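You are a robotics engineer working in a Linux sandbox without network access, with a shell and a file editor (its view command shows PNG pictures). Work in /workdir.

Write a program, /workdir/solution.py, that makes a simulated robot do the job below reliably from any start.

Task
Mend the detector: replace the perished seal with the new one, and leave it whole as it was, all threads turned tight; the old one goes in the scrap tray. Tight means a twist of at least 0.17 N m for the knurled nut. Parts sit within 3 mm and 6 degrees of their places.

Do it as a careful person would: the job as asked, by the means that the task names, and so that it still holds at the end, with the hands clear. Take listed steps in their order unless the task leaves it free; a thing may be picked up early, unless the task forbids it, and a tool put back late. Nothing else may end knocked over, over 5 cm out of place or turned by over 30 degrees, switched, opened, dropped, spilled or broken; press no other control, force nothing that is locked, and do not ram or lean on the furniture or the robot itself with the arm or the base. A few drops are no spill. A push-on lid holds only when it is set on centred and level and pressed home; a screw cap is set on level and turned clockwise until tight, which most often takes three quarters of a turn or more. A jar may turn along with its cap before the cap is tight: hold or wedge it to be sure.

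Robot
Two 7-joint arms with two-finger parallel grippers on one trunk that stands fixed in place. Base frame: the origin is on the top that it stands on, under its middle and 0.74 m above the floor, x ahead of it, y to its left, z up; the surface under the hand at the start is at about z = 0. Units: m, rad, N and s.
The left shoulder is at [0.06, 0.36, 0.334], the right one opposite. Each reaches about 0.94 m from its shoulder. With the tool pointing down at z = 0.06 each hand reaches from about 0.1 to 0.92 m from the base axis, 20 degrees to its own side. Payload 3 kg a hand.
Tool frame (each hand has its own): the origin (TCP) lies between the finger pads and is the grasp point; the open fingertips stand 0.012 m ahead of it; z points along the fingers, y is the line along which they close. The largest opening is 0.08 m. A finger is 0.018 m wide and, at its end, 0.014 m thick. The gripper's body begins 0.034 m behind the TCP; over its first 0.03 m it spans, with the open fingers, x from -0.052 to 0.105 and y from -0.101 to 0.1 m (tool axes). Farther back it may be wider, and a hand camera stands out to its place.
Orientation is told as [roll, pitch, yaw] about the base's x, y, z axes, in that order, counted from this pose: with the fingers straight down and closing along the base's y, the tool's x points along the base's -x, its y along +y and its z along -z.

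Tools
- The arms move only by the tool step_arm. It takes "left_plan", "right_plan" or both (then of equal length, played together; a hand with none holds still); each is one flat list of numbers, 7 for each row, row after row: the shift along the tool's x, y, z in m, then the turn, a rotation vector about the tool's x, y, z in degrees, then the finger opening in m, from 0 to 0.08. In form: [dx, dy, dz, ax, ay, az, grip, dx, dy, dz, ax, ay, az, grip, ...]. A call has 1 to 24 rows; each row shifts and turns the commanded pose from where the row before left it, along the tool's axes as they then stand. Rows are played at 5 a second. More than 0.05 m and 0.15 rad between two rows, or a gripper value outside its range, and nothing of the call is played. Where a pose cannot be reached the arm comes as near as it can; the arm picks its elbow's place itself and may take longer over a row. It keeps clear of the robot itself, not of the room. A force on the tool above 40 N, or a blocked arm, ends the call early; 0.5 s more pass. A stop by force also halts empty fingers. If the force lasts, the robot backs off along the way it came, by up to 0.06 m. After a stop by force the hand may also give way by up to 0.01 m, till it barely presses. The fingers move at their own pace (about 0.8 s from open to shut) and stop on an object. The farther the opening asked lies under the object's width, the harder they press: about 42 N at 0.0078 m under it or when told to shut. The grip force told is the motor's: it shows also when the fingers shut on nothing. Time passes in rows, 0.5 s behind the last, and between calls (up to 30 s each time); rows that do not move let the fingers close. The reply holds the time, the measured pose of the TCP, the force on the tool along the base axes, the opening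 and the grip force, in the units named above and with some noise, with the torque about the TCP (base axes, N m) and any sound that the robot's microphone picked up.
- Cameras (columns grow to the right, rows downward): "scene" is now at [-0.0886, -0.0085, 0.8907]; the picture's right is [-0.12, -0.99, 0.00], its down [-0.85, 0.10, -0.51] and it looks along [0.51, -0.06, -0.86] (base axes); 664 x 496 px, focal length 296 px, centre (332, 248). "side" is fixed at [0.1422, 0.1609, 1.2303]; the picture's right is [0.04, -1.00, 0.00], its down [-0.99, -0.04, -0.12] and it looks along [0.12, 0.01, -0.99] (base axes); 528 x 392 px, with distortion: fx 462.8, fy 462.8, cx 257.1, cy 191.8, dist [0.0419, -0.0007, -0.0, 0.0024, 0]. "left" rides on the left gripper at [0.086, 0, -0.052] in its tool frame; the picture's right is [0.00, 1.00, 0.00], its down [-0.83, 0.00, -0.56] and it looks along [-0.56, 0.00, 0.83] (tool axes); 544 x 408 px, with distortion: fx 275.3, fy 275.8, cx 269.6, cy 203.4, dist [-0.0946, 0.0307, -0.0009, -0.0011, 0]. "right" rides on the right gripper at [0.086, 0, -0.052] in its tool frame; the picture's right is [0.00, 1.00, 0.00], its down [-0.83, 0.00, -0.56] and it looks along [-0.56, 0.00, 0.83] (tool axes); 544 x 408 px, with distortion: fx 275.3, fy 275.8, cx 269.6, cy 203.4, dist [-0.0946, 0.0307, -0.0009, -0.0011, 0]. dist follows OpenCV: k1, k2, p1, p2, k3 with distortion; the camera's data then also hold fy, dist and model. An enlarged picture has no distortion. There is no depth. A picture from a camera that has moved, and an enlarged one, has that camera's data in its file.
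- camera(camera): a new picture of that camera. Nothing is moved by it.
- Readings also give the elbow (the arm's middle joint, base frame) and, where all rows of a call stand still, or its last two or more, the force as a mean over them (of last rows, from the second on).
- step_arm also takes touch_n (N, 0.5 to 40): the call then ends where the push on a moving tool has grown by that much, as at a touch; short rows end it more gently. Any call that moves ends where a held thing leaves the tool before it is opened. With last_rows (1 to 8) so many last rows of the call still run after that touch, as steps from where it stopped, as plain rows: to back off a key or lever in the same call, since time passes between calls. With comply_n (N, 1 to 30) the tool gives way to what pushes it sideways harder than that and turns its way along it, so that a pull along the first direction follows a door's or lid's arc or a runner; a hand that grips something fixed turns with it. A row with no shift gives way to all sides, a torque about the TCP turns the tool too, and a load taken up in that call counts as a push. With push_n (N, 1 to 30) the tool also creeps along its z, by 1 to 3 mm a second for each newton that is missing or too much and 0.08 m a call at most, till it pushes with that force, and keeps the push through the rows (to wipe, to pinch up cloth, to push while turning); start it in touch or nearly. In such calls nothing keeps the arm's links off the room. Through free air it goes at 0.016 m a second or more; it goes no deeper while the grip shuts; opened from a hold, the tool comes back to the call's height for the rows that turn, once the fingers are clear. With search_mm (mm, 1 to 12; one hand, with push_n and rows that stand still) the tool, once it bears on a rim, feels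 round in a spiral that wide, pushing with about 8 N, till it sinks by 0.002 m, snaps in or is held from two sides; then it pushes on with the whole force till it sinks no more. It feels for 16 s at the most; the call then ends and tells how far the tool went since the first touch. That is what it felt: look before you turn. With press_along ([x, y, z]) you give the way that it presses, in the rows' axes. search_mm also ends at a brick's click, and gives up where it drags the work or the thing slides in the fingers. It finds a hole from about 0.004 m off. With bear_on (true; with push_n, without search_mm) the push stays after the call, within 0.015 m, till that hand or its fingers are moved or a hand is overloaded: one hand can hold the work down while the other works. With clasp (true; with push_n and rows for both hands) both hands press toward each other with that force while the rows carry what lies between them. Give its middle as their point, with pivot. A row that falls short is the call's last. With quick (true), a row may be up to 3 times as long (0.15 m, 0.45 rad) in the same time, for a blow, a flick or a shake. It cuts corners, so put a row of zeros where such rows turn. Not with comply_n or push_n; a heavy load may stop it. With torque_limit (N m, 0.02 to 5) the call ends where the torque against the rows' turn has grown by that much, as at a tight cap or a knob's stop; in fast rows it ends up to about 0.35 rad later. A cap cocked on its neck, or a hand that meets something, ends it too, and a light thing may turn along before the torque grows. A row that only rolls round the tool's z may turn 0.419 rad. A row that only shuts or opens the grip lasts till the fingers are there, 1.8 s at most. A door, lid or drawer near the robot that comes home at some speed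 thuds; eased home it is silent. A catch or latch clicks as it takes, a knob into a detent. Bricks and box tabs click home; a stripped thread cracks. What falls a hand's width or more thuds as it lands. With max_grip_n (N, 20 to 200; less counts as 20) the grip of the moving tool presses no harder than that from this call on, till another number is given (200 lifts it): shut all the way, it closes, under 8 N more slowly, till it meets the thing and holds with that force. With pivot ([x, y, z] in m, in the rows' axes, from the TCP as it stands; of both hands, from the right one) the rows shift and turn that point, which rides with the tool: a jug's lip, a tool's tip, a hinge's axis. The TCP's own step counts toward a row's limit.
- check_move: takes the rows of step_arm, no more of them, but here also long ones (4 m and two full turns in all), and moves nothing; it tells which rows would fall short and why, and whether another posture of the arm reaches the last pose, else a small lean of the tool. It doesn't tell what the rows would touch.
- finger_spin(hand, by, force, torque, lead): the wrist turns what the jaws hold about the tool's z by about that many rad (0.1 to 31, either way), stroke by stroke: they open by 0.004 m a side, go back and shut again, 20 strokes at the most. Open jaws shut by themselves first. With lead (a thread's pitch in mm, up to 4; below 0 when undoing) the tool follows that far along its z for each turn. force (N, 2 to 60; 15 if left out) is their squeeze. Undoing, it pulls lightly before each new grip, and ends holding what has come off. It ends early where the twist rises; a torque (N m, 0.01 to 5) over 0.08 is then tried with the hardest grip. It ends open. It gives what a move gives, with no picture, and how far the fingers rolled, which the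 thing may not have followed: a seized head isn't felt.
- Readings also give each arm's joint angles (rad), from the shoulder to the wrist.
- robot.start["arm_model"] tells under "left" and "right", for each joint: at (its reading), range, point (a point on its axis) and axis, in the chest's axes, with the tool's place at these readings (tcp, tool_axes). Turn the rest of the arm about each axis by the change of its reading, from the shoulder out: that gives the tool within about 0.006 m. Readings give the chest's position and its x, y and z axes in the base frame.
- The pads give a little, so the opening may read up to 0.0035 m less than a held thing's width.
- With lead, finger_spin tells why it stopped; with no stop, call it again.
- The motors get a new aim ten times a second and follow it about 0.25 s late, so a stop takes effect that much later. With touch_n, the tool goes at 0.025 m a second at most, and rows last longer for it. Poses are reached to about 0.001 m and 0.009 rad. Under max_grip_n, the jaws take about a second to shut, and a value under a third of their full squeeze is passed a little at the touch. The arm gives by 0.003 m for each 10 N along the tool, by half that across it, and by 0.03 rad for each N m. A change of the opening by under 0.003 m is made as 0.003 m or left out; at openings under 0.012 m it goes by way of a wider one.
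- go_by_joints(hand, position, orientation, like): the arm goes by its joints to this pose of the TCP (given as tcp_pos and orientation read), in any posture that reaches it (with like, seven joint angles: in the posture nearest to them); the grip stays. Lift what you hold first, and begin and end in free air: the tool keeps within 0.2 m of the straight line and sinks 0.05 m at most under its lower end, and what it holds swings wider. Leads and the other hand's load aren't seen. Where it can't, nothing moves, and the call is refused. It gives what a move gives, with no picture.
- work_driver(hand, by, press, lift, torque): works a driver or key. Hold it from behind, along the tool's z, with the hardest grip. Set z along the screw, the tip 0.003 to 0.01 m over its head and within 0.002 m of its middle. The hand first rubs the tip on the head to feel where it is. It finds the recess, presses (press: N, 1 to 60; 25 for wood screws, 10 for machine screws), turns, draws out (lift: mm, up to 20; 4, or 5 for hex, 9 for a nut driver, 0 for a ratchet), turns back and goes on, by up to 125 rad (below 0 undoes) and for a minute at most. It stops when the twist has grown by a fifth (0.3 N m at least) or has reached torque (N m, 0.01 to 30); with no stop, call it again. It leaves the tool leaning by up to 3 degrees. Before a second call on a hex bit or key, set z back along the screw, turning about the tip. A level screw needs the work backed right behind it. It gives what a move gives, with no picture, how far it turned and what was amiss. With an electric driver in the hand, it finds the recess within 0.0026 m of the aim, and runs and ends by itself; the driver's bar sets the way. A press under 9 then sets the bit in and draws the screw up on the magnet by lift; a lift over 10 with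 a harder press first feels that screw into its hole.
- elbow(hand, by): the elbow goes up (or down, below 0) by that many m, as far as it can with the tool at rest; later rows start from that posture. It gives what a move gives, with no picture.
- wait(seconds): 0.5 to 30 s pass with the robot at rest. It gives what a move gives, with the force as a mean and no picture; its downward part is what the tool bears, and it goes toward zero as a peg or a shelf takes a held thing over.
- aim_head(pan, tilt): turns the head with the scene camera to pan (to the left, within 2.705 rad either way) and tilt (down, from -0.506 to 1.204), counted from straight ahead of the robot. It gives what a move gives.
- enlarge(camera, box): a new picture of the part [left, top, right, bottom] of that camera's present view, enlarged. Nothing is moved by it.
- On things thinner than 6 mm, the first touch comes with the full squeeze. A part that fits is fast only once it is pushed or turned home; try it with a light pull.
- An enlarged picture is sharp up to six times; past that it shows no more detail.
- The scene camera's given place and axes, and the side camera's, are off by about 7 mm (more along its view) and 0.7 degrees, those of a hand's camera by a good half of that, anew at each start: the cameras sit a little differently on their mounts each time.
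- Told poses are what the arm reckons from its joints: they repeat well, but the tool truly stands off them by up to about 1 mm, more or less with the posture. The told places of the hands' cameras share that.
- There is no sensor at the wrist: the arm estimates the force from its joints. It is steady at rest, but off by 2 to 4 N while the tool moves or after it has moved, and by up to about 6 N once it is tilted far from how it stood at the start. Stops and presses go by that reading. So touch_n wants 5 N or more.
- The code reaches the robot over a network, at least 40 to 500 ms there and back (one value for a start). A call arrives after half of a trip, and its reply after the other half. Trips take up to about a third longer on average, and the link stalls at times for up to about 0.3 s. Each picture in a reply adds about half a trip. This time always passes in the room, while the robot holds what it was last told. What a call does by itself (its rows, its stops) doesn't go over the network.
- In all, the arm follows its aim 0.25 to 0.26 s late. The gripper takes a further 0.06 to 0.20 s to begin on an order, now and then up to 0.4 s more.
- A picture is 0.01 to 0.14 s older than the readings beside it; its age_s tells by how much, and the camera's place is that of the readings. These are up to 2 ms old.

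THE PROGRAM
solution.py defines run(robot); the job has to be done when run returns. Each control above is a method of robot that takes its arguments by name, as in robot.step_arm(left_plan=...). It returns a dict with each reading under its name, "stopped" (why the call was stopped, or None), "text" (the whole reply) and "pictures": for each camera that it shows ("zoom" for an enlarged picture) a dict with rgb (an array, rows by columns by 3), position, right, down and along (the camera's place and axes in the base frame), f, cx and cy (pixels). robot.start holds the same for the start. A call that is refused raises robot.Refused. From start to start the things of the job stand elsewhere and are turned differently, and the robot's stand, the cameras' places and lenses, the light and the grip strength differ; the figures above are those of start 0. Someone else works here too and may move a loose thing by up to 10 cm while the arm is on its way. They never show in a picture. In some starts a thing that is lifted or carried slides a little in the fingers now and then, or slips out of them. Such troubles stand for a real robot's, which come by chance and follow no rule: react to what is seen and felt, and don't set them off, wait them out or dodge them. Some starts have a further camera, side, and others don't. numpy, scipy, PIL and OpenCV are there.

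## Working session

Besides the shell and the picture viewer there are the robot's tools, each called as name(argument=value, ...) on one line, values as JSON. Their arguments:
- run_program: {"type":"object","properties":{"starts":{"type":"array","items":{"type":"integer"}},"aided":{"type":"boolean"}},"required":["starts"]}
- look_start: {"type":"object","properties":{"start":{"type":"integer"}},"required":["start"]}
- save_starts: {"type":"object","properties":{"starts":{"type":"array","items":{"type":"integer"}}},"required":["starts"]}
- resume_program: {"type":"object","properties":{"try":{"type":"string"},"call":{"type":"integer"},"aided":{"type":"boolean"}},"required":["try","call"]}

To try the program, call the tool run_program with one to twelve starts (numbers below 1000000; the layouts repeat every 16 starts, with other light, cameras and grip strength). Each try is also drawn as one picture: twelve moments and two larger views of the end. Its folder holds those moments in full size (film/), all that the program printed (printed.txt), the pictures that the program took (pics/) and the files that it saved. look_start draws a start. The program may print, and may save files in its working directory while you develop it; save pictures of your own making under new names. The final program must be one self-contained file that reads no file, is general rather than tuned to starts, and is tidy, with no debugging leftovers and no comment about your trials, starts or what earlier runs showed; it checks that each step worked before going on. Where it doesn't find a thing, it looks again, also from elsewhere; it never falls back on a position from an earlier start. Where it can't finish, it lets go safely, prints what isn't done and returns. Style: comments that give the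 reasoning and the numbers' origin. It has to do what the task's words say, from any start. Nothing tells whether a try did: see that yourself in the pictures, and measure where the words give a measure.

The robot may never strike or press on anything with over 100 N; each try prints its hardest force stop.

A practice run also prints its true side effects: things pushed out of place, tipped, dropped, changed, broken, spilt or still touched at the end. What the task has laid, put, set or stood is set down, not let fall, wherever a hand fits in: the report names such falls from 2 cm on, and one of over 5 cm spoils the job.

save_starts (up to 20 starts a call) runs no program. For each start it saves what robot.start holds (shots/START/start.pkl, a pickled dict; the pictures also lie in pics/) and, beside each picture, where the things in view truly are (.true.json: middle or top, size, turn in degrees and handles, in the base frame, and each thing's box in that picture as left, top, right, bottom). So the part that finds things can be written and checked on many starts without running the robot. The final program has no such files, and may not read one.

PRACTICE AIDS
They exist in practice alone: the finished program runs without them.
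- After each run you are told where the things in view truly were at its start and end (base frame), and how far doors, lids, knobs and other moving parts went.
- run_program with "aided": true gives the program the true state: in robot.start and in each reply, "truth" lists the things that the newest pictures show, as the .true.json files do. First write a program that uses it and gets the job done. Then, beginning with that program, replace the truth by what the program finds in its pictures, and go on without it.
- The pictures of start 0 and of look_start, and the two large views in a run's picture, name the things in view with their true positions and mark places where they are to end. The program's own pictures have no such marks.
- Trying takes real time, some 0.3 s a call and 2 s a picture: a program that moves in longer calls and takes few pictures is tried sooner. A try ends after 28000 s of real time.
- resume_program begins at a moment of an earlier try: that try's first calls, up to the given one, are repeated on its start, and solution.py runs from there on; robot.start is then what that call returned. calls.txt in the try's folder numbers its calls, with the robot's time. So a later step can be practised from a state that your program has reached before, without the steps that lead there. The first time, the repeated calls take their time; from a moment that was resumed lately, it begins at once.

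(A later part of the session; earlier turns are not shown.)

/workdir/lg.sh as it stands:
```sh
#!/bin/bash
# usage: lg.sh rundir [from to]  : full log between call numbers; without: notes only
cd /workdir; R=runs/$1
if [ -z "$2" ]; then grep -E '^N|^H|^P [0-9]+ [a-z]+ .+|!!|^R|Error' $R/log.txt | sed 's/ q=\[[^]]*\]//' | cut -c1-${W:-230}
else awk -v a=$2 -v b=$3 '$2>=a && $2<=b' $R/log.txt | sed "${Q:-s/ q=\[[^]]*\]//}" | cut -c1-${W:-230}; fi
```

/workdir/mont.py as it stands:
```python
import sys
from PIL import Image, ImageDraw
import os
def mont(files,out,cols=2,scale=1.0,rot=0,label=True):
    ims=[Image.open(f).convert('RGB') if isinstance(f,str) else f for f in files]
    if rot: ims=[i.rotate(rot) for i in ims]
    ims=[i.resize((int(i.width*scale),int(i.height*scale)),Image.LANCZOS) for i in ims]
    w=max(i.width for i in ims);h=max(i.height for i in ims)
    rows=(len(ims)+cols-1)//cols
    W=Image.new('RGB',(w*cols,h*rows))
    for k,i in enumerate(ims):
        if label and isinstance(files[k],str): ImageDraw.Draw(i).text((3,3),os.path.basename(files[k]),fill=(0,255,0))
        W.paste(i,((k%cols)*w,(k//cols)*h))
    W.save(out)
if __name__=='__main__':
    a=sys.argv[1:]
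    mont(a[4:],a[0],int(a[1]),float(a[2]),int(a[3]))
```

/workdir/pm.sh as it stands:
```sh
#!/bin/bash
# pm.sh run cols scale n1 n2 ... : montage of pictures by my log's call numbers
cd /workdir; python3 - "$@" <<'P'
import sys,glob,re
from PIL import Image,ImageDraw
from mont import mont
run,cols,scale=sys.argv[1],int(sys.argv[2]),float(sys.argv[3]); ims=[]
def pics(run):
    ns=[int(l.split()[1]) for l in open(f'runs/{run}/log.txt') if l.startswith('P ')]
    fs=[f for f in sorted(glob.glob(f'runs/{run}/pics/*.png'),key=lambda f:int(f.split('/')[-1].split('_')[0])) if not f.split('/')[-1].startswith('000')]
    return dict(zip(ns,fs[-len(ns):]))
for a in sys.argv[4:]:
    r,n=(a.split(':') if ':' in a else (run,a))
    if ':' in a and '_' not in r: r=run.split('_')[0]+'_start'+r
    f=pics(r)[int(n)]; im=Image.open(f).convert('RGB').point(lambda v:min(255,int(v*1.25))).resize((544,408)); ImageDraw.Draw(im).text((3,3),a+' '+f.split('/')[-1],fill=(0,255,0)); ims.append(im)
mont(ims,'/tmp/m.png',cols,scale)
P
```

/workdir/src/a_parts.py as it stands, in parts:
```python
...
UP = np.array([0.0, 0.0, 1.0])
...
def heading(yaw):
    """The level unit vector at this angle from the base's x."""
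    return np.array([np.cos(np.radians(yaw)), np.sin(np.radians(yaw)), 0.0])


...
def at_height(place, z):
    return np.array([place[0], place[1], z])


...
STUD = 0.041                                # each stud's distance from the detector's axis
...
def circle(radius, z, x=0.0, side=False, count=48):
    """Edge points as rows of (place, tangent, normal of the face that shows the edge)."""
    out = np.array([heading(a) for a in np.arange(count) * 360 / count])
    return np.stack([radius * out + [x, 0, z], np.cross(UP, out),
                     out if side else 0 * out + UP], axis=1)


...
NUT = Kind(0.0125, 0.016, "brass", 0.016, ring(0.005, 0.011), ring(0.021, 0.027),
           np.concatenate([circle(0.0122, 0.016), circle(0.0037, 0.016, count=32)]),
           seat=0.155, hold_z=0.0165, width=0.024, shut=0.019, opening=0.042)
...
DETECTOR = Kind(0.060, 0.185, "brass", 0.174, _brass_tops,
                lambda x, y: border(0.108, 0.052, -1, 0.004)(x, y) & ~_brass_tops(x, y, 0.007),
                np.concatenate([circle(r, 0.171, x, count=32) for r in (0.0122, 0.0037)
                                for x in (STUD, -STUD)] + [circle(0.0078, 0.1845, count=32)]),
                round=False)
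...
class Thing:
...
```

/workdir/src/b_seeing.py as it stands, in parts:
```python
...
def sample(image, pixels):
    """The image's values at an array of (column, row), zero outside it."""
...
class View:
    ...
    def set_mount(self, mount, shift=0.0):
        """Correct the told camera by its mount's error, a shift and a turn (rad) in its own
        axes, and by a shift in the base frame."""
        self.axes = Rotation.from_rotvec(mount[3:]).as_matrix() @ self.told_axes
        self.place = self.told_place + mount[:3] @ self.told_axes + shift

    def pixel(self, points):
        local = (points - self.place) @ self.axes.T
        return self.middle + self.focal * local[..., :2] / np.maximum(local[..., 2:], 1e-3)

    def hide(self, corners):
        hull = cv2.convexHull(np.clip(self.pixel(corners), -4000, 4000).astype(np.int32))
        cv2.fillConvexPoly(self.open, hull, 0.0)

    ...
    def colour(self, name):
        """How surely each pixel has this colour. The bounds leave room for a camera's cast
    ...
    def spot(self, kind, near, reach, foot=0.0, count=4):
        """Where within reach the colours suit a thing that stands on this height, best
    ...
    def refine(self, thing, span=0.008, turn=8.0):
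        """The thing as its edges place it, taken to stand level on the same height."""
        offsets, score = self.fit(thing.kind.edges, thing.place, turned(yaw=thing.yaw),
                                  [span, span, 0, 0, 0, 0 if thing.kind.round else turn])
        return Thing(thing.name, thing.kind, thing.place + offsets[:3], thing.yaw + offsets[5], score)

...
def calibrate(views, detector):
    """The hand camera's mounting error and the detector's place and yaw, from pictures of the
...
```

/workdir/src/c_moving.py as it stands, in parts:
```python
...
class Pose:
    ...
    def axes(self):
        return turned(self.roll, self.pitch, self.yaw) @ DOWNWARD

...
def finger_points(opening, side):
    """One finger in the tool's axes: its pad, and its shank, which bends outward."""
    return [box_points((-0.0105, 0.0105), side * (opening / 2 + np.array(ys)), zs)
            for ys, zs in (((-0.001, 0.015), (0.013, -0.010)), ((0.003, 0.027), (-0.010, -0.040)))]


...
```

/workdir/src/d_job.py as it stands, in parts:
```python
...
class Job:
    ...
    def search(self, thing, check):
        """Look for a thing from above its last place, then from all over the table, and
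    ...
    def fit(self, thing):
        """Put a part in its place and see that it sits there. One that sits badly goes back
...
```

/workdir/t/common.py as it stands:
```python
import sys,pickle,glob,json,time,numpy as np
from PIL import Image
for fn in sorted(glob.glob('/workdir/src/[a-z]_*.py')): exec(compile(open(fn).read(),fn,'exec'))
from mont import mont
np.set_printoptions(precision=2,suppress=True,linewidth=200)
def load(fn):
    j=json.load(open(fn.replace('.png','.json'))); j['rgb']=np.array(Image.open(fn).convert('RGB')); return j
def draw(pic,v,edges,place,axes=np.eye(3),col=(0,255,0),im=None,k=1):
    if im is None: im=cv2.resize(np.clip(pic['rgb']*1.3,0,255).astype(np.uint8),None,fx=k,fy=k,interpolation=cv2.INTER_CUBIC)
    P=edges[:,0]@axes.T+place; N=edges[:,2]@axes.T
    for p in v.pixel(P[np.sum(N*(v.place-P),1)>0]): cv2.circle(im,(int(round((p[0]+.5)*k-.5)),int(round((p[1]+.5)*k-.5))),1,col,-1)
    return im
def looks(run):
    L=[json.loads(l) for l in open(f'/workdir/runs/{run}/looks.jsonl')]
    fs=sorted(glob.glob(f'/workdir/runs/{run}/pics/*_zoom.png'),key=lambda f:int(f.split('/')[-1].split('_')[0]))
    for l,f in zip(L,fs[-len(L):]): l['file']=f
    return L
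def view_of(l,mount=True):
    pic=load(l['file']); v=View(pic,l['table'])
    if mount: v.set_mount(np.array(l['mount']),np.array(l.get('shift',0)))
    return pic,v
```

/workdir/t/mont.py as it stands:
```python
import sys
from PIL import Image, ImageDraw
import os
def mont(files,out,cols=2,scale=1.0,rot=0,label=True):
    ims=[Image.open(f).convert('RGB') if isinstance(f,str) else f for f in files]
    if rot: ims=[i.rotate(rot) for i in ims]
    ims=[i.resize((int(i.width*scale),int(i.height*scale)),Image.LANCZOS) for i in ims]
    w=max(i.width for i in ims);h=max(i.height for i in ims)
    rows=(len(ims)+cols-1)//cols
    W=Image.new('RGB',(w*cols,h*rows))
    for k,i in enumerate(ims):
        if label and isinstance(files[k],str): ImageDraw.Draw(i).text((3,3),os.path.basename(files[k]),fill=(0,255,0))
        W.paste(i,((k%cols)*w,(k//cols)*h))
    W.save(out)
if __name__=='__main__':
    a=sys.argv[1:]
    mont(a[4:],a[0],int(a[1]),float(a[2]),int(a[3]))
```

```bash
cd /workdir && ./lg.sh 062_start54 196 236 | cut -c1-220
```

```text
P 196 right 
N 196 t=366.0 close new seal [0.3567 0.     0.    ] (([ 0.3532 -0.0018  0.    ] 0 0.9913 ))
m 198 t=367.7 1 [353.6 -1.5 56.6] [-0.3 -0.1 80.8] F[-0.5 -0.3 0.4] Mz=0.03 w=71.8 gf=0.1   
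m 199 t=368.7 2 [354.0 -1.4 31.8] [-0.3 0.0 80.8] F[-1.2 0.5 1.3] Mz=-0.06 w=71.8 gf=0.0   
m 200 t=369.5 1 [353.3 -1.9 32.3] [0.2 0.0 80.8] F[-0.2 -0.5 0.2] Mz=-0.10 w=71.8 gf=0.1   
m 201 t=371.0 4 [353.6 -2.3 14.2] [0.2 0.0 80.8] F[-1.1 0.0 0.7] Mz=-0.03 w=71.8 gf=0.1 {'touch_n': 7}  
m 202 t=372.2 1 [353.6 -2.3 14.5] [0.2 0.0 80.8] F[-1.2 0.3 1.6] Mz=-0.03 w=37.6 gf=2.6   
m 203 t=374.4 8 [352.9 -2.5 49.6] [0.1 0.0 80.7] F[-0.7 0.7 -0.5] Mz=-0.21 w=37.6 gf=2.7 {'touch_n': 15}  
m 204 t=376.1 5 [352.5 -2.4 215.2] [0.0 -0.3 80.6] F[-0.8 -0.7 -0.5] Mz=-0.24 w=37.6 gf=2.4   
m 205 t=377.7 5 [335.5 141.5 213.9] [-0.5 0.2 50.6] F[-0.4 0.4 -0.5] Mz=-0.19 w=37.6 gf=2.8   
m 206 t=378.7 2 [335.9 141.0 195.0] [0.2 -0.1 51.0] F[-1.4 0.7 1.0] Mz=-0.13 w=37.6 gf=2.9   
m 207 t=381.7 12 [335.6 140.9 134.9] [0.2 -0.1 51.0] F[-0.2 -0.3 0.7] Mz=0.21 w=37.6 gf=2.3 {'touch_n': 7}  
m 208 t=385.8 17 [335.6 140.4 84.8] [0.2 -0.1 51.0] F[-1.3 -0.6 1.0] Mz=0.00 w=51.7 gf=38.1 {'touch_n': 7}  
m 209 t=387.8 7 [335.7 141.4 71.6] [0.2 -0.1 51.0] F[0.2 1.3 0.4] Mz=0.04 w=51.7 gf=38.1   
m 210 t=389.5 4 [335.3 140.5 71.1] [-0.5 0.0 51.0] F[0.9 0.9 -1.9] Mz=-0.01 w=51.7 gf=38.0 {'touch_n': 10} TOUCH 
m 211 t=390.5 2 [335.2 141.5 71.2] [0.2 -0.1 51.0] F[-0.3 -0.4 0.7] Mz=-0.01 w=51.7 gf=38.4 {'touch_n': 10}  
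m 212 t=391.9 4 [336.0 141.9 71.3] [0.2 0.3 51.1] F[-6.3 -4.1 2.1] Mz=-0.11 w=51.7 gf=37.5 {'touch_n': 10}  
m 213 t=392.9 2 [336.1 141.7 71.2] [0.3 0.1 51.1] F[-5.0 -1.7 1.7] Mz=-0.10 w=51.7 gf=37.7 {'touch_n': 10}  
m 214 t=393.7 1 [336.0 141.3 71.0] [-0.1 -0.3 50.7] F[-4.3 0.5 1.4] Mz=-0.11 w=51.7 gf=38.1 {'touch_n': 10}  
m 215 t=394.7 1 [338.2 140.3 70.8] [-0.1 -0.3 50.7] F[-0.7 0.4 0.5] Mz=-0.14 w=59.7 gf=0.1   
m 216 t=396.9 8 [334.6 141.2 214.7] [-0.4 -0.1 50.8] F[0.0 -0.8 0.2] Mz=-0.14 w=59.7 gf=0.1   
m 217 t=397.8 1 [334.6 141.2 215.5] [-0.4 -0.1 50.8] F[-0.5 -0.8 -0.3] Mz=-0.10 w=59.7 gf=0.1   
P 218 right seal[335 140 53]t6
N 218 t=397.8 sits new seal [-0.5099  0.029   0.    ] 0 0.4072 0.6784
N 218 t=397.8 TROUBLE the new seal does not lie on its seat
P 219 right 
m 220 t=399.5 4 [333.6 142.0 360.1] [-0.4 -0.2 50.9] F[-0.3 0.5 -0.1] Mz=-0.10 w=59.7 gf=0.0   
m 221 t=401.9 go_by_joints [350.0 -50.1 360.4] [0.1 0.0 92.0] F[-0.9 -0.4 1.6] Mz=-0.08 w=59.7 gf=0.2   
N 221 t=401.9 STEP new seal on
m 222 t=403.7 5 [335.2 141.5 359.6] [-0.1 0.0 89.9] F[-0.4 -1.1 0.9] Mz=-0.02 w=59.7 gf=0.0   
m 223 t=405.3 5 [336.4 141.0 215.0] [-0.1 -0.1 89.9] F[-1.4 -0.2 0.6] Mz=-0.05 w=59.7 gf=0.1   
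P 224 right 
N 224 t=405.3 sits new seal [-0.4858  0.7284  0.    ] 0 0.454 0.6357
m 225 t=406.5 2 [336.7 140.8 255.4] [-0.1 -0.2 89.9] F[-1.4 0.1 0.4] Mz=-0.22 w=59.7 gf=0.0   
m 226 t=408.2 5 [336.0 140.7 254.9] [0.0 -0.2 50.8] F[-0.5 -0.1 -0.4] Mz=-0.14 w=59.7 gf=0.0   
m 227 t=409.2 2 [335.8 141.2 214.7] [0.0 0.1 50.9] F[-0.6 0.0 0.4] Mz=0.01 w=59.7 gf=0.1   
m 228 t=410.2 2 [335.1 140.9 194.7] [0.0 0.1 50.9] F[-0.9 -0.1 -0.2] Mz=0.02 w=59.7 gf=0.0   
m 229 t=413.2 12 [335.8 140.3 135.0] [0.0 0.1 50.9] F[-0.7 -0.9 0.8] Mz=0.13 w=59.7 gf=0.1 {'touch_n': 7}  
m 230 t=417.2 17 [336.2 140.8 84.7] [0.1 0.1 50.9] F[-1.3 0.1 1.0] Mz=-0.01 w=59.7 gf=0.1 {'touch_n': 7}  
m 231 t=419.2 7 [335.6 141.0 70.6] [0.1 0.1 50.9] F[-1.1 -1.9 0.8] Mz=0.05 w=59.7 gf=0.0   
m 232 t=424.8 1 [337.6 139.9 70.8] [-0.2 0.1 51.1] F[2.5 -3.3 0.8] Mz=0.06 w=44.8 gf=31.8   
m 233 t=426.3 1 [337.6 139.8 70.7] [-0.2 0.1 51.1] F[-1.1 -0.9 0.9] Mz=-0.11 w=60.0 gf=0.0   
N 233 t=426.3 TROUBLE the new seal is not on the float
P 234 right seal[335 140 48]
m 235 t=431.9 24 [335.3 140.3 190.2] [-0.2 0.1 51.2] F[0.4 -0.8 0.1] Mz=-0.20 w=60.0 gf=0.1 {'touch_n': 15}  
m 236 t=433.5 5 [335.9 140.4 215.5] [-0.2 0.1 51.2] F[-0.3 -0.7 1.1] Mz=-0.12 w=60.0 gf=0.1 {'touch_n': 15}  
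```

```bash
cd /workdir && ./pm.sh 062_start52 3 1 10 11 13 15 17 19 && cp /tmp/m.png /tmp/m52.png && ./pm.sh 062_start54 3 1 196 218 219 224 234 13
```

```text
(no output)
```

View /tmp/m52.png

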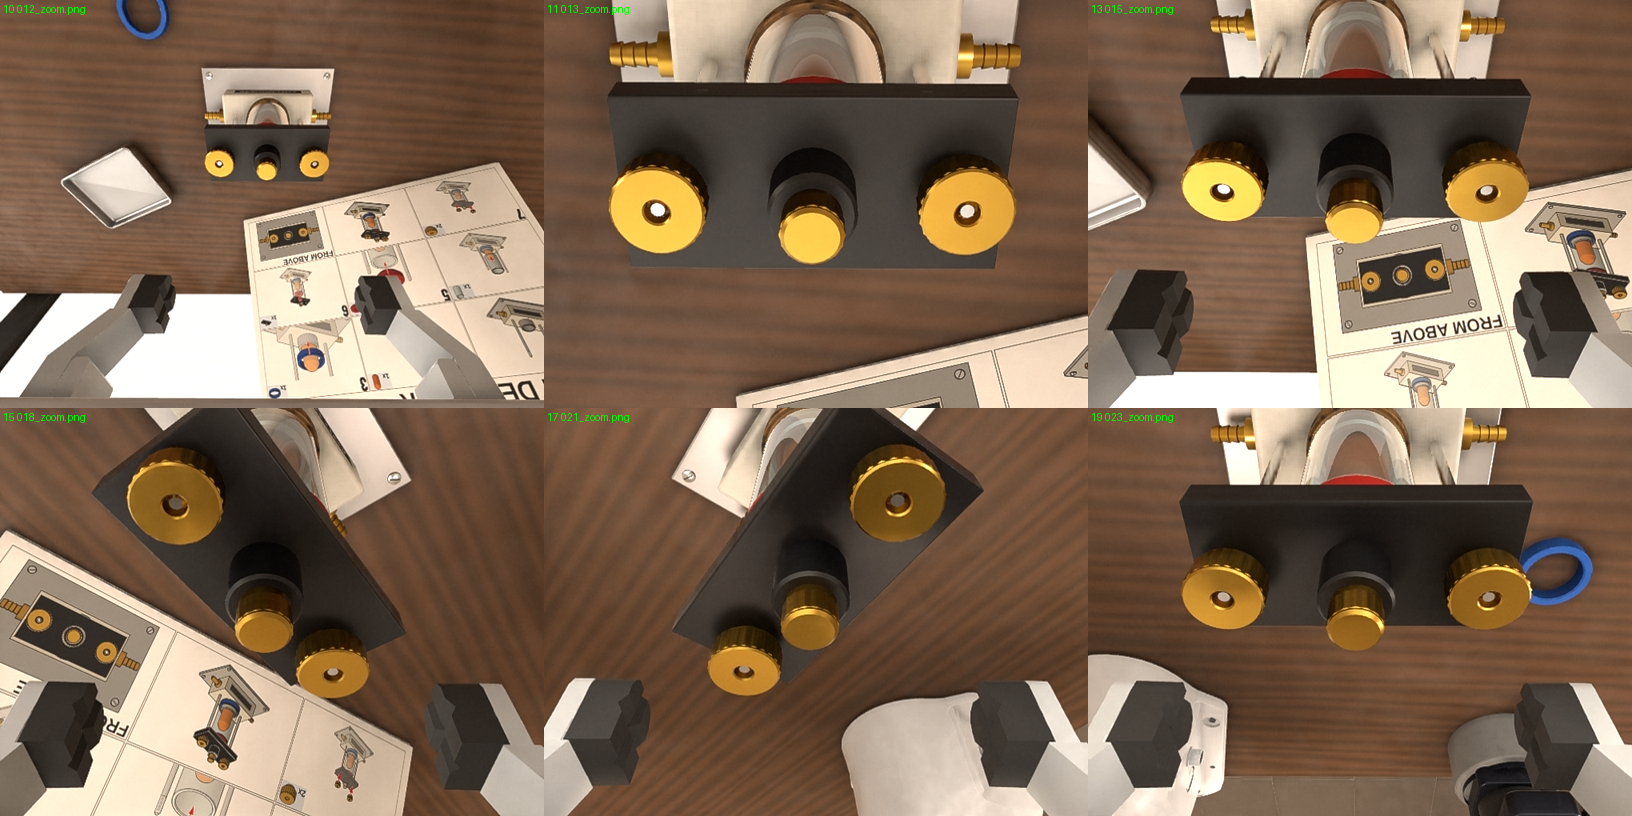

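View /tmp/m.png

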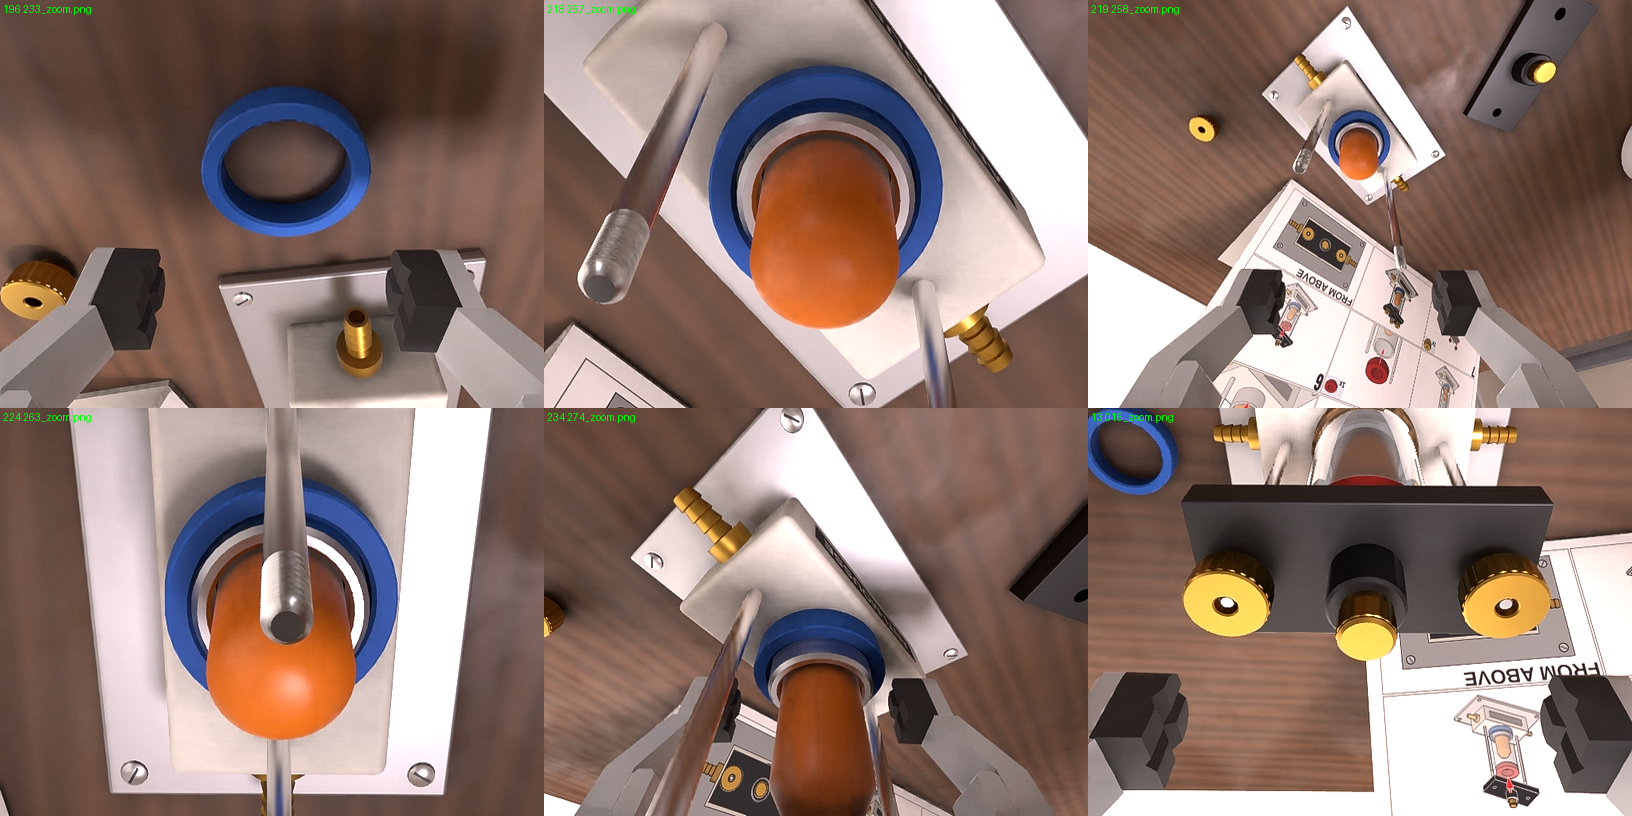

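```bash
cd /workdir && cat > t/c52.py <<'E'
exec(open('/workdir/t/common.py').read())
run=sys.argv[1]
L=looks(run)
print(L[0].keys())
for l in L[:12]:
    pic,v=view_of(l,False)
    c=np.array([0.335,0.14,0])
    pts=np.concatenate([circle(0.008,0.171,0)[:,0]+c+[0,s*0.041,0] for s in (-1,1)])
    px=v.pixel(pts)
    print(l['file'].split('/')[-1], l.get('camera'), 'table',np.array(l['table']), 'warm',np.percentile(sample(v.warm,px),[10,50,90]),'gold',np.percentile(sample(v.gold,px),[10,50,90]), 'brass',sample(v.colour('brass'),px).mean())
    r=v.spot(DETECTOR,c,0.03,count=1)
    if r:
        w=v.refine(r[0],0.006,5); print('   ',r[0].score,w.place*1000,w.yaw,w.score)
E
python3 t/c52.py 062_start52
```

```text
dict_keys(['n', 'camera', 'mount', 'table', 'place', 'angles', 'width', 'shift', 'held', 'truth', 'things', 'file'])
002_zoom.png scene table [0.25 0.23 4.4 ] warm [0.22 0.23 0.25] gold [0.62 0.67 0.72] brass 0.98748106
    0.93814003 [331.55 139.63   0.  ] 90.32757115925529 0.7033132314682007
003_zoom.png scene table [0.25 0.23 4.4 ] warm [0.21 0.23 0.24] gold [0.7  0.82 0.91] brass 0.99779016
    0.91810024 [332.41 138.99   0.  ] 90.79265558966881 0.9937499761581421
007_zoom.png scene table [0.25 0.23 4.4 ] warm [0.22 0.23 0.25] gold [0.64 0.67 0.73] brass 0.9867091
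    0.93982464 [331.61 139.75   0.  ] 90.3660995271217 0.6960628628730774
008_zoom.png scene table [0.25 0.23 4.4 ] warm [0.21 0.23 0.24] gold [0.72 0.83 0.91] brass 0.997852
    0.9226008 [332.39 139.02   0.  ] 90.80447089184347 0.9937499761581421
012_zoom.png right table [0.28 0.25 4.3 ] warm [0.26 0.29 0.31] gold [0.79 0.93 0.98] brass 1.0
    0.91511536 [334.61 139.72   0.  ] 89.67103187048163 0.5625
013_zoom.png right table [0.28 0.25 4.3 ] warm [0.26 0.29 0.31] gold [0.91 0.96 1.  ] brass 1.0
    0.8645104 [331.37 142.62   0.  ] 94.8467928123317 0.4464375972747803
015_zoom.png right table [0.28 0.25 4.3 ] warm [0.12 0.25 0.32] gold [0.13 0.42 0.98] brass 0.46608445
    0.62918496 [330.   143.49   0.  ] 90.16221627353104 0.3577462136745453
018_zoom.png right table [0.28 0.25 4.3 ] warm [0.22 0.36 0.38] gold [0.33 1.05 1.11] brass 0.6960942
    0.64543587 [330.32 133.81   0.  ] 84.6828144142331 0.4333799183368683
021_zoom.png right table [0.28 0.25 4.3 ] warm [0.29 0.37 0.39] gold [0.36 1.01 1.2 ] brass 0.6931284
    0.6847961 [339.93 134.18   0.  ] 95.28279342847978 0.415127158164978
023_zoom.png right table [0.28 0.25 4.3 ] warm [0.19 0.35 0.38] gold [0.21 1.02 1.14] brass 0.73099375
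    0.6676214 [340.52 137.26   0.  ] 95.43997153120647 0.39303261041641235
026_zoom.png right table [0.28 0.25 4.3 ] warm [0.09 0.23 0.38] gold [0.32 0.66 1.1 ] brass 0.83492476
    0.8657446 [336.15 140.37   0.  ] 94.81167495419592 0.4533417820930481
027_zoom.png right table [0.28 0.25 4.3 ] warm [0.11 0.23 0.36] gold [0.4  0.65 1.05] brass 0.8282288
    0.87719965 [332.84 144.81   0.  ] 89.62609078197505 0.6267188191413879
```

```bash
cd /workdir && ls runs | sed 's/_start.*//' | uniq -c | awk '{printf "%s:%s ", $2,$1}'; echo; nproc; cat > t/cal2.py <<'E'
exec(open('/workdir/t/common.py').read())
import re
from multiprocessing import Pool
def calibrate2(views, detector):
    sightings = []
    for view in views:
        view.set_mount(np.zeros(6))
        for side in (-1, 1):
            near = detector.place + side * STUD * heading(detector.yaw)
            for rough in view.spot(NUT, near, 0.022, NUT.seat, count=1):
                sight = rough.place + NUT.height * UP - view.place
                frame = Rotation.align_vectors([-sight], [UP])[0].as_matrix()
                offsets, score = view.fit(NUT.edges, rough.place, np.eye(3), [0.006, 0.006, 0.012, 0, 0, 0], frame)
                if score > 0.45:
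                    sightings.append((view, side, view.pixel(rough.place + frame @ offsets[:3] + NUT.height * UP),score))
    if len(sightings) < 8:
        return np.zeros(6), detector.place, detector.yaw, np.inf, len(sightings),0,0
    def misses(x):
        out = [x[:3] / 0.008, x[3:6] / 0.014]
        for view, side, pixel,_ in sightings:
            view.set_mount(x[:6])
            top = at_height(x[6:8], NUT.seat + NUT.height) + side * STUD * heading(x[8])
            out.append(view.pixel(top) - pixel)
        return np.concatenate(out)
    best = least_squares(misses, np.r_[np.zeros(6), detector.place[:2], detector.yaw], loss="soft_l1", x_scale=[1e-3] * 8 + [1]).x
    return best[:6], at_height(best[6:8], 0), best[8], float(np.median(abs(misses(best)[6:]))), len(sightings), abs(misses(best)[6:]).max(), min(s[3] for s in sightings)
def one(run):
    try:
        L=looks(run)
    except Exception as e: return run+' nolooks'
    R=[l for l in L if l['camera']=='right'][:8]
    if len(R)<8: return run+' few'
    log=open(f'/workdir/runs/{run}/log.txt').read()
    m=re.search(r'N \d+ t=\S+ calib (.*)',log); f=re.search(r'N \d+ t=\S+ felt (.*)',log)
    if not m: return run+' nocal'
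    views=[view_of(l,False)[1] for l in R[1:7]]
    for v,l in zip(views,R[1:7]):
        pose=Pose(np.array(l['place']),*l['angles'])
        for piece in finger_points(l['width'], 1) + finger_points(l['width'], -1): v.hide(piece @ pose.axes.T + pose.place)
    p=np.array(R[2]['place']); yaw=round((R[0]['angles'][0]+90)/7.5)*7.5
    det=Thing('',DETECTOR,at_height(p,0),yaw)
    t=time.time(); a=calibrate(views,det); b=calibrate2(views,det); t=time.time()-t
    return f"{run:14s} old {a[0]*1000} {a[1][:2]*1000} {a[2]:.1f} {a[3]:.2f}\n{'':14s} new {b[0]*1000} {b[1][:2]*1000} {b[2]:.1f} {b[3]:.2f} n={b[4]} max={b[5]:.1f} minscore={b[6]:.2f} felt {f.group(1)[:40] if f else ''} {t:.1f}s"
if __name__=='__main__':
    import os
    runs=[r for r in sorted(os.listdir('/workdir/runs')) if r.split('_')[0] in sys.argv[1:]]
    with Pool(4) as P:
        for s in P.imap(one,runs): print(s)
E
OMP_NUM_THREADS=1 python3 t/cal2.py 062 059
```

```text
002:1 003:1 004:1 005:1 006:1 007:1 008:1 009:1 010:1 011:1 012:1 013:1 014:1 015:1 016:1 017:1 018:1 019:1 020:1 021:1 022:1 023:1 024:1 025:1 027:12 028:3 029:2 030:12 031:1 032:1 033:1 034:12 035:1 036:1 037:1 038:1 039:1 040:1 041:12 042:1 043:1 044:1 045:1 046:1 047:1 048:1 049:12 050:1 051:1 052:1 053:1 054:1 055:1 056:1 057:1 058:1 059:12 060:1 061:1 062:12 
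2
059_start13    old [-3.63  0.34  2.82  6.65  3.03  1.23] [266.35  73.83] 44.6 0.50
               new [-3.43  0.12  2.52  9.48  3.93  0.79] [266.32  73.76] 44.7 0.45 n=12 max=2.4 minscore=0.71 felt [265.6522  74.3048   0.    ] 81.52 44.75 1.8s
059_start22    old [ 1.52 -2.14  5.35  2.67 -6.03  3.06] [335.83 138.92] 90.3 0.62
               new [ 1.73 -2.31  5.4   4.75 -4.85  0.49] [335.73 139.12] 90.2 0.47 n=12 max=1.1 minscore=0.72 felt [335.1474 139.8996   0.    ] 81.9 90 1.7s
059_start25    old [ 0.01  5.09 -2.57 -4.48  6.47 -4.76] [134.29 140.87] 89.3 0.30
               new [ 0.33  4.51 -2.63 -1.62  8.3  -4.91] [134.19 140.88] 89.2 0.38 n=12 max=1.2 minscore=0.74 felt [134.9002 140.2941   0.    ] 81.82 90 1.7s
059_start38    old [ 1.83  4.95  8.93  2.59 -1.31  0.39] [334.3  142.16] 90.0 0.20
               new [ 1.67  4.89  8.41  4.59 -2.95  2.1 ] [334.2  142.15] 90.0 0.33 n=12 max=1.9 minscore=0.76 felt [334.6971 141.1012   0.    ] 81.9 90.07 1.8s
059_start41    old [ 2.26  1.21 -5.89 -3.38  1.35 -2.54] [134.13 141.22] 90.2 0.36
               new [ 2.29  0.69 -5.92 -0.86  1.5  -2.6 ] [134.07 141.23] 90.1 0.37 n=12 max=2.1 minscore=0.77 felt [134.6263 140.2743   0.    ] 82.16 90.1 1.9s
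059_start42    old [-3.87 -1.85  1.83 -2.44  3.65 -3.79] [336.05 139.14] 89.8 0.31
               new [-3.91 -2.03  1.42 -0.01  2.78 -1.47] [335.94 139.12] 90.0 0.61 n=12 max=2.0 minscore=0.65 felt [335.2998 139.3018   0.    ] 81.9 89.93 1.9s
059_start43    old [-2.12 -0.17 -0.86 -2.05 -4.83  1.57] [285.41 190.57] 90.6 0.52
               new [-1.99 -0.19 -1.04 -1.04 -4.14 -0.09] [285.29 190.64] 90.5 0.41 n=12 max=2.2 minscore=0.66 felt [284.705  190.0417   0.    ] 81.71 90.28 1.9s
059_start44    old [-0.95 -2.81 -9.03 -4.43 -3.07 -0.37] [335.3  138.78] 90.4 0.26
               new [-0.73 -3.35 -8.9  -2.16 -1.95 -3.87] [335.26 138.75] 90.1 0.38 n=12 max=1.8 minscore=0.74 felt [334.8426 139.9514   0.    ] 82.21 90.01 1.3s
059_start45    old [ 0.01 -0.17  1.53  6.95  3.77  4.41] [266.52  72.92] 44.7 0.57
               new [-0.02  0.39  1.16  4.08  3.47  4.87] [266.45  73.01] 44.7 0.58 n=12 max=1.8 minscore=0.71 felt [265.5046  73.6108   0.    ] 82.03 44.81 1.6s
059_start46    old [-0.8  -0.45  3.    1.08  1.49 -2.42] [186.03 191.39] 89.5 0.39
               new [-1.12 -0.73  2.57  3.82 -0.92 -0.16] [186.08 191.31] 89.7 0.49 n=12 max=2.3 minscore=0.81 felt [185.8974 189.9366   0.    ] 81.98 89.77 1.6s
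059_start47    old [-0.47 -3.08 -5.39  1.52  0.87  1.3 ] [335.27 141.37] 90.5 0.35
               new [-0.35 -3.02 -5.24  1.16  1.46 -0.94] [335.26 141.33] 90.4 0.28 n=12 max=2.0 minscore=0.69 felt [335.1853 140.2761   0.    ] 82.15 90.18 1.9s
059_start48    old [-3.62  1.98  2.41  8.55 -2.66  2.26] [336.43 140.12] 90.0 0.56
               new [-3.46  2.21  2.25  8.56 -1.66  0.87] [336.34 140.08] 89.8 0.28 n=12 max=2.0 minscore=0.76 felt [335.0767 140.1731   0.    ] 82.05 90.1 1.8s
062_start42    old [-4.37 -2.14  2.04 -0.76  1.43 -3.43] [336.1  139.11] 89.8 0.17
               new [-4.39 -1.98  1.67 -0.35  0.76 -1.08] [336.01 139.09] 89.9 0.50 n=12 max=1.6 minscore=0.70 felt [335.1037 139.5039   0.    ] 81.9 89.93 1.8s
062_start49    old [-6.12  1.04 -6.57  0.    5.01  7.1 ] [233.7  140.82] 90.3 0.45
               new [-6.22  1.   -6.24 -0.2   3.66  9.32] [233.69 140.81] 90.5 0.38 n=12 max=1.9 minscore=0.79 felt [234.8577 140.1581   0.    ] 82 90 1.8s
062_start50    old [ 0.38 -0.82  4.61 -7.77 -0.35  7.18] [184.94 189.92] 90.4 0.26
               new [ 0.34 -1.27  4.22 -3.56 -0.12  4.88] [184.99 189.99] 90.2 0.64 n=12 max=1.8 minscore=0.69 felt [184.1714 190.3697   0.    ] 81.95 90.18 2.0s
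062_start51    old [ 2.27  4.58 -3.55 -5.64 -0.92  1.49] [334.2  139.36] 90.0 0.59
               new [ 2.63  3.77 -3.6  -1.72  0.9   0.26] [334.1 139.4] 89.9 0.60 n=12 max=2.1 minscore=0.74 felt [334.6976 140.4015   0.    ] 82.3 90.07 1.9s
062_start52    old [0. 0. 0. 0. 0. 0.] [333.7 139.7] 90.0 inf
               new [  1.77   0.05 -14.28   4.62   1.54  -1.12] [333.81 141.31] 89.8 0.36 n=12 max=1.4 minscore=0.77 felt  2.1s
062_start53    old [ 2.69  3.88  2.01 -2.52  0.66  0.99] [333.81 141.33] 89.7 0.49
               new [ 2.57  4.13  1.61 -2.87 -0.17  1.2 ] [333.71 141.4 ] 89.8 0.34 n=12 max=1.6 minscore=0.70 felt [334.4454 140.3488   0.    ] 82.1 90.21 0.9s
062_start54    old [-0.38  5.78 -0.56 -4.81  4.97  3.66] [336.24 140.45] 89.8 0.40
               new [-0.84  5.47 -0.34 -2.3   1.73  4.69] [336.34 140.54] 89.9 0.40 n=11 max=2.0 minscore=0.70 felt [335.6752 140.8771   0.    ] 82.05 89.96 2.0s
062_start55    old [ 3.75  0.01 -0.21  7.02  7.04 -0.84] [235.7  88.7] 89.6 0.43
               new [ 3.47  0.1  -0.25  7.12  5.46 -0.38] [235.61  88.74] 89.6 0.21 n=12 max=2.2 minscore=0.74 felt [235.2129  90.0042   0.    ] 81.9 90.07 2.1s
062_start56    old [ 2.5   1.9   7.17 -5.7   6.35 -4.64] [286.3  189.11] 89.8 0.34
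               new [ 2.14  1.75  6.65 -3.4   3.73 -1.04] [286.24 189.18] 89.9 0.31 n=12 max=1.6 minscore=0.73 felt [285.0278 190.1301   0.    ] 82.25 89.96 1.0s
062_start57    old [-1.43  1.83 -6.22 -8.08  3.65  7.64] [134.84 139.2 ] 89.9 0.34
               new [-1.5   1.16 -6.05 -5.68  2.82  9.47] [134.77 139.21] 89.9 0.59 n=12 max=1.7 minscore=0.70 felt [135.1034 139.8977   0.    ] 82 90 1.8s
062_start58    old [ 1.74  1.27  4.95 -4.98 -6.26 -2.8 ] [333.14 140.24] 89.6 0.26
               new [ 1.67  1.03  4.65 -1.83 -7.43 -0.72] [333.05 140.19] 89.8 0.47 n=12 max=1.7 minscore=0.70 felt [334.6882 140.4042   0.    ] 81.97 89.98 1.6s
062_start59    old [-1.49 -1.12 -7.68  1.83 -0.84 -3.61] [286.91 190.11] 89.7 0.28
               new [-1.46 -1.27 -7.51  2.01 -0.99 -3.4 ] [286.84 190.12] 89.8 0.41 n=12 max=1.1 minscore=0.69 felt [285.2972 190.158    0.    ] 82.1 90.14 0.9s
```

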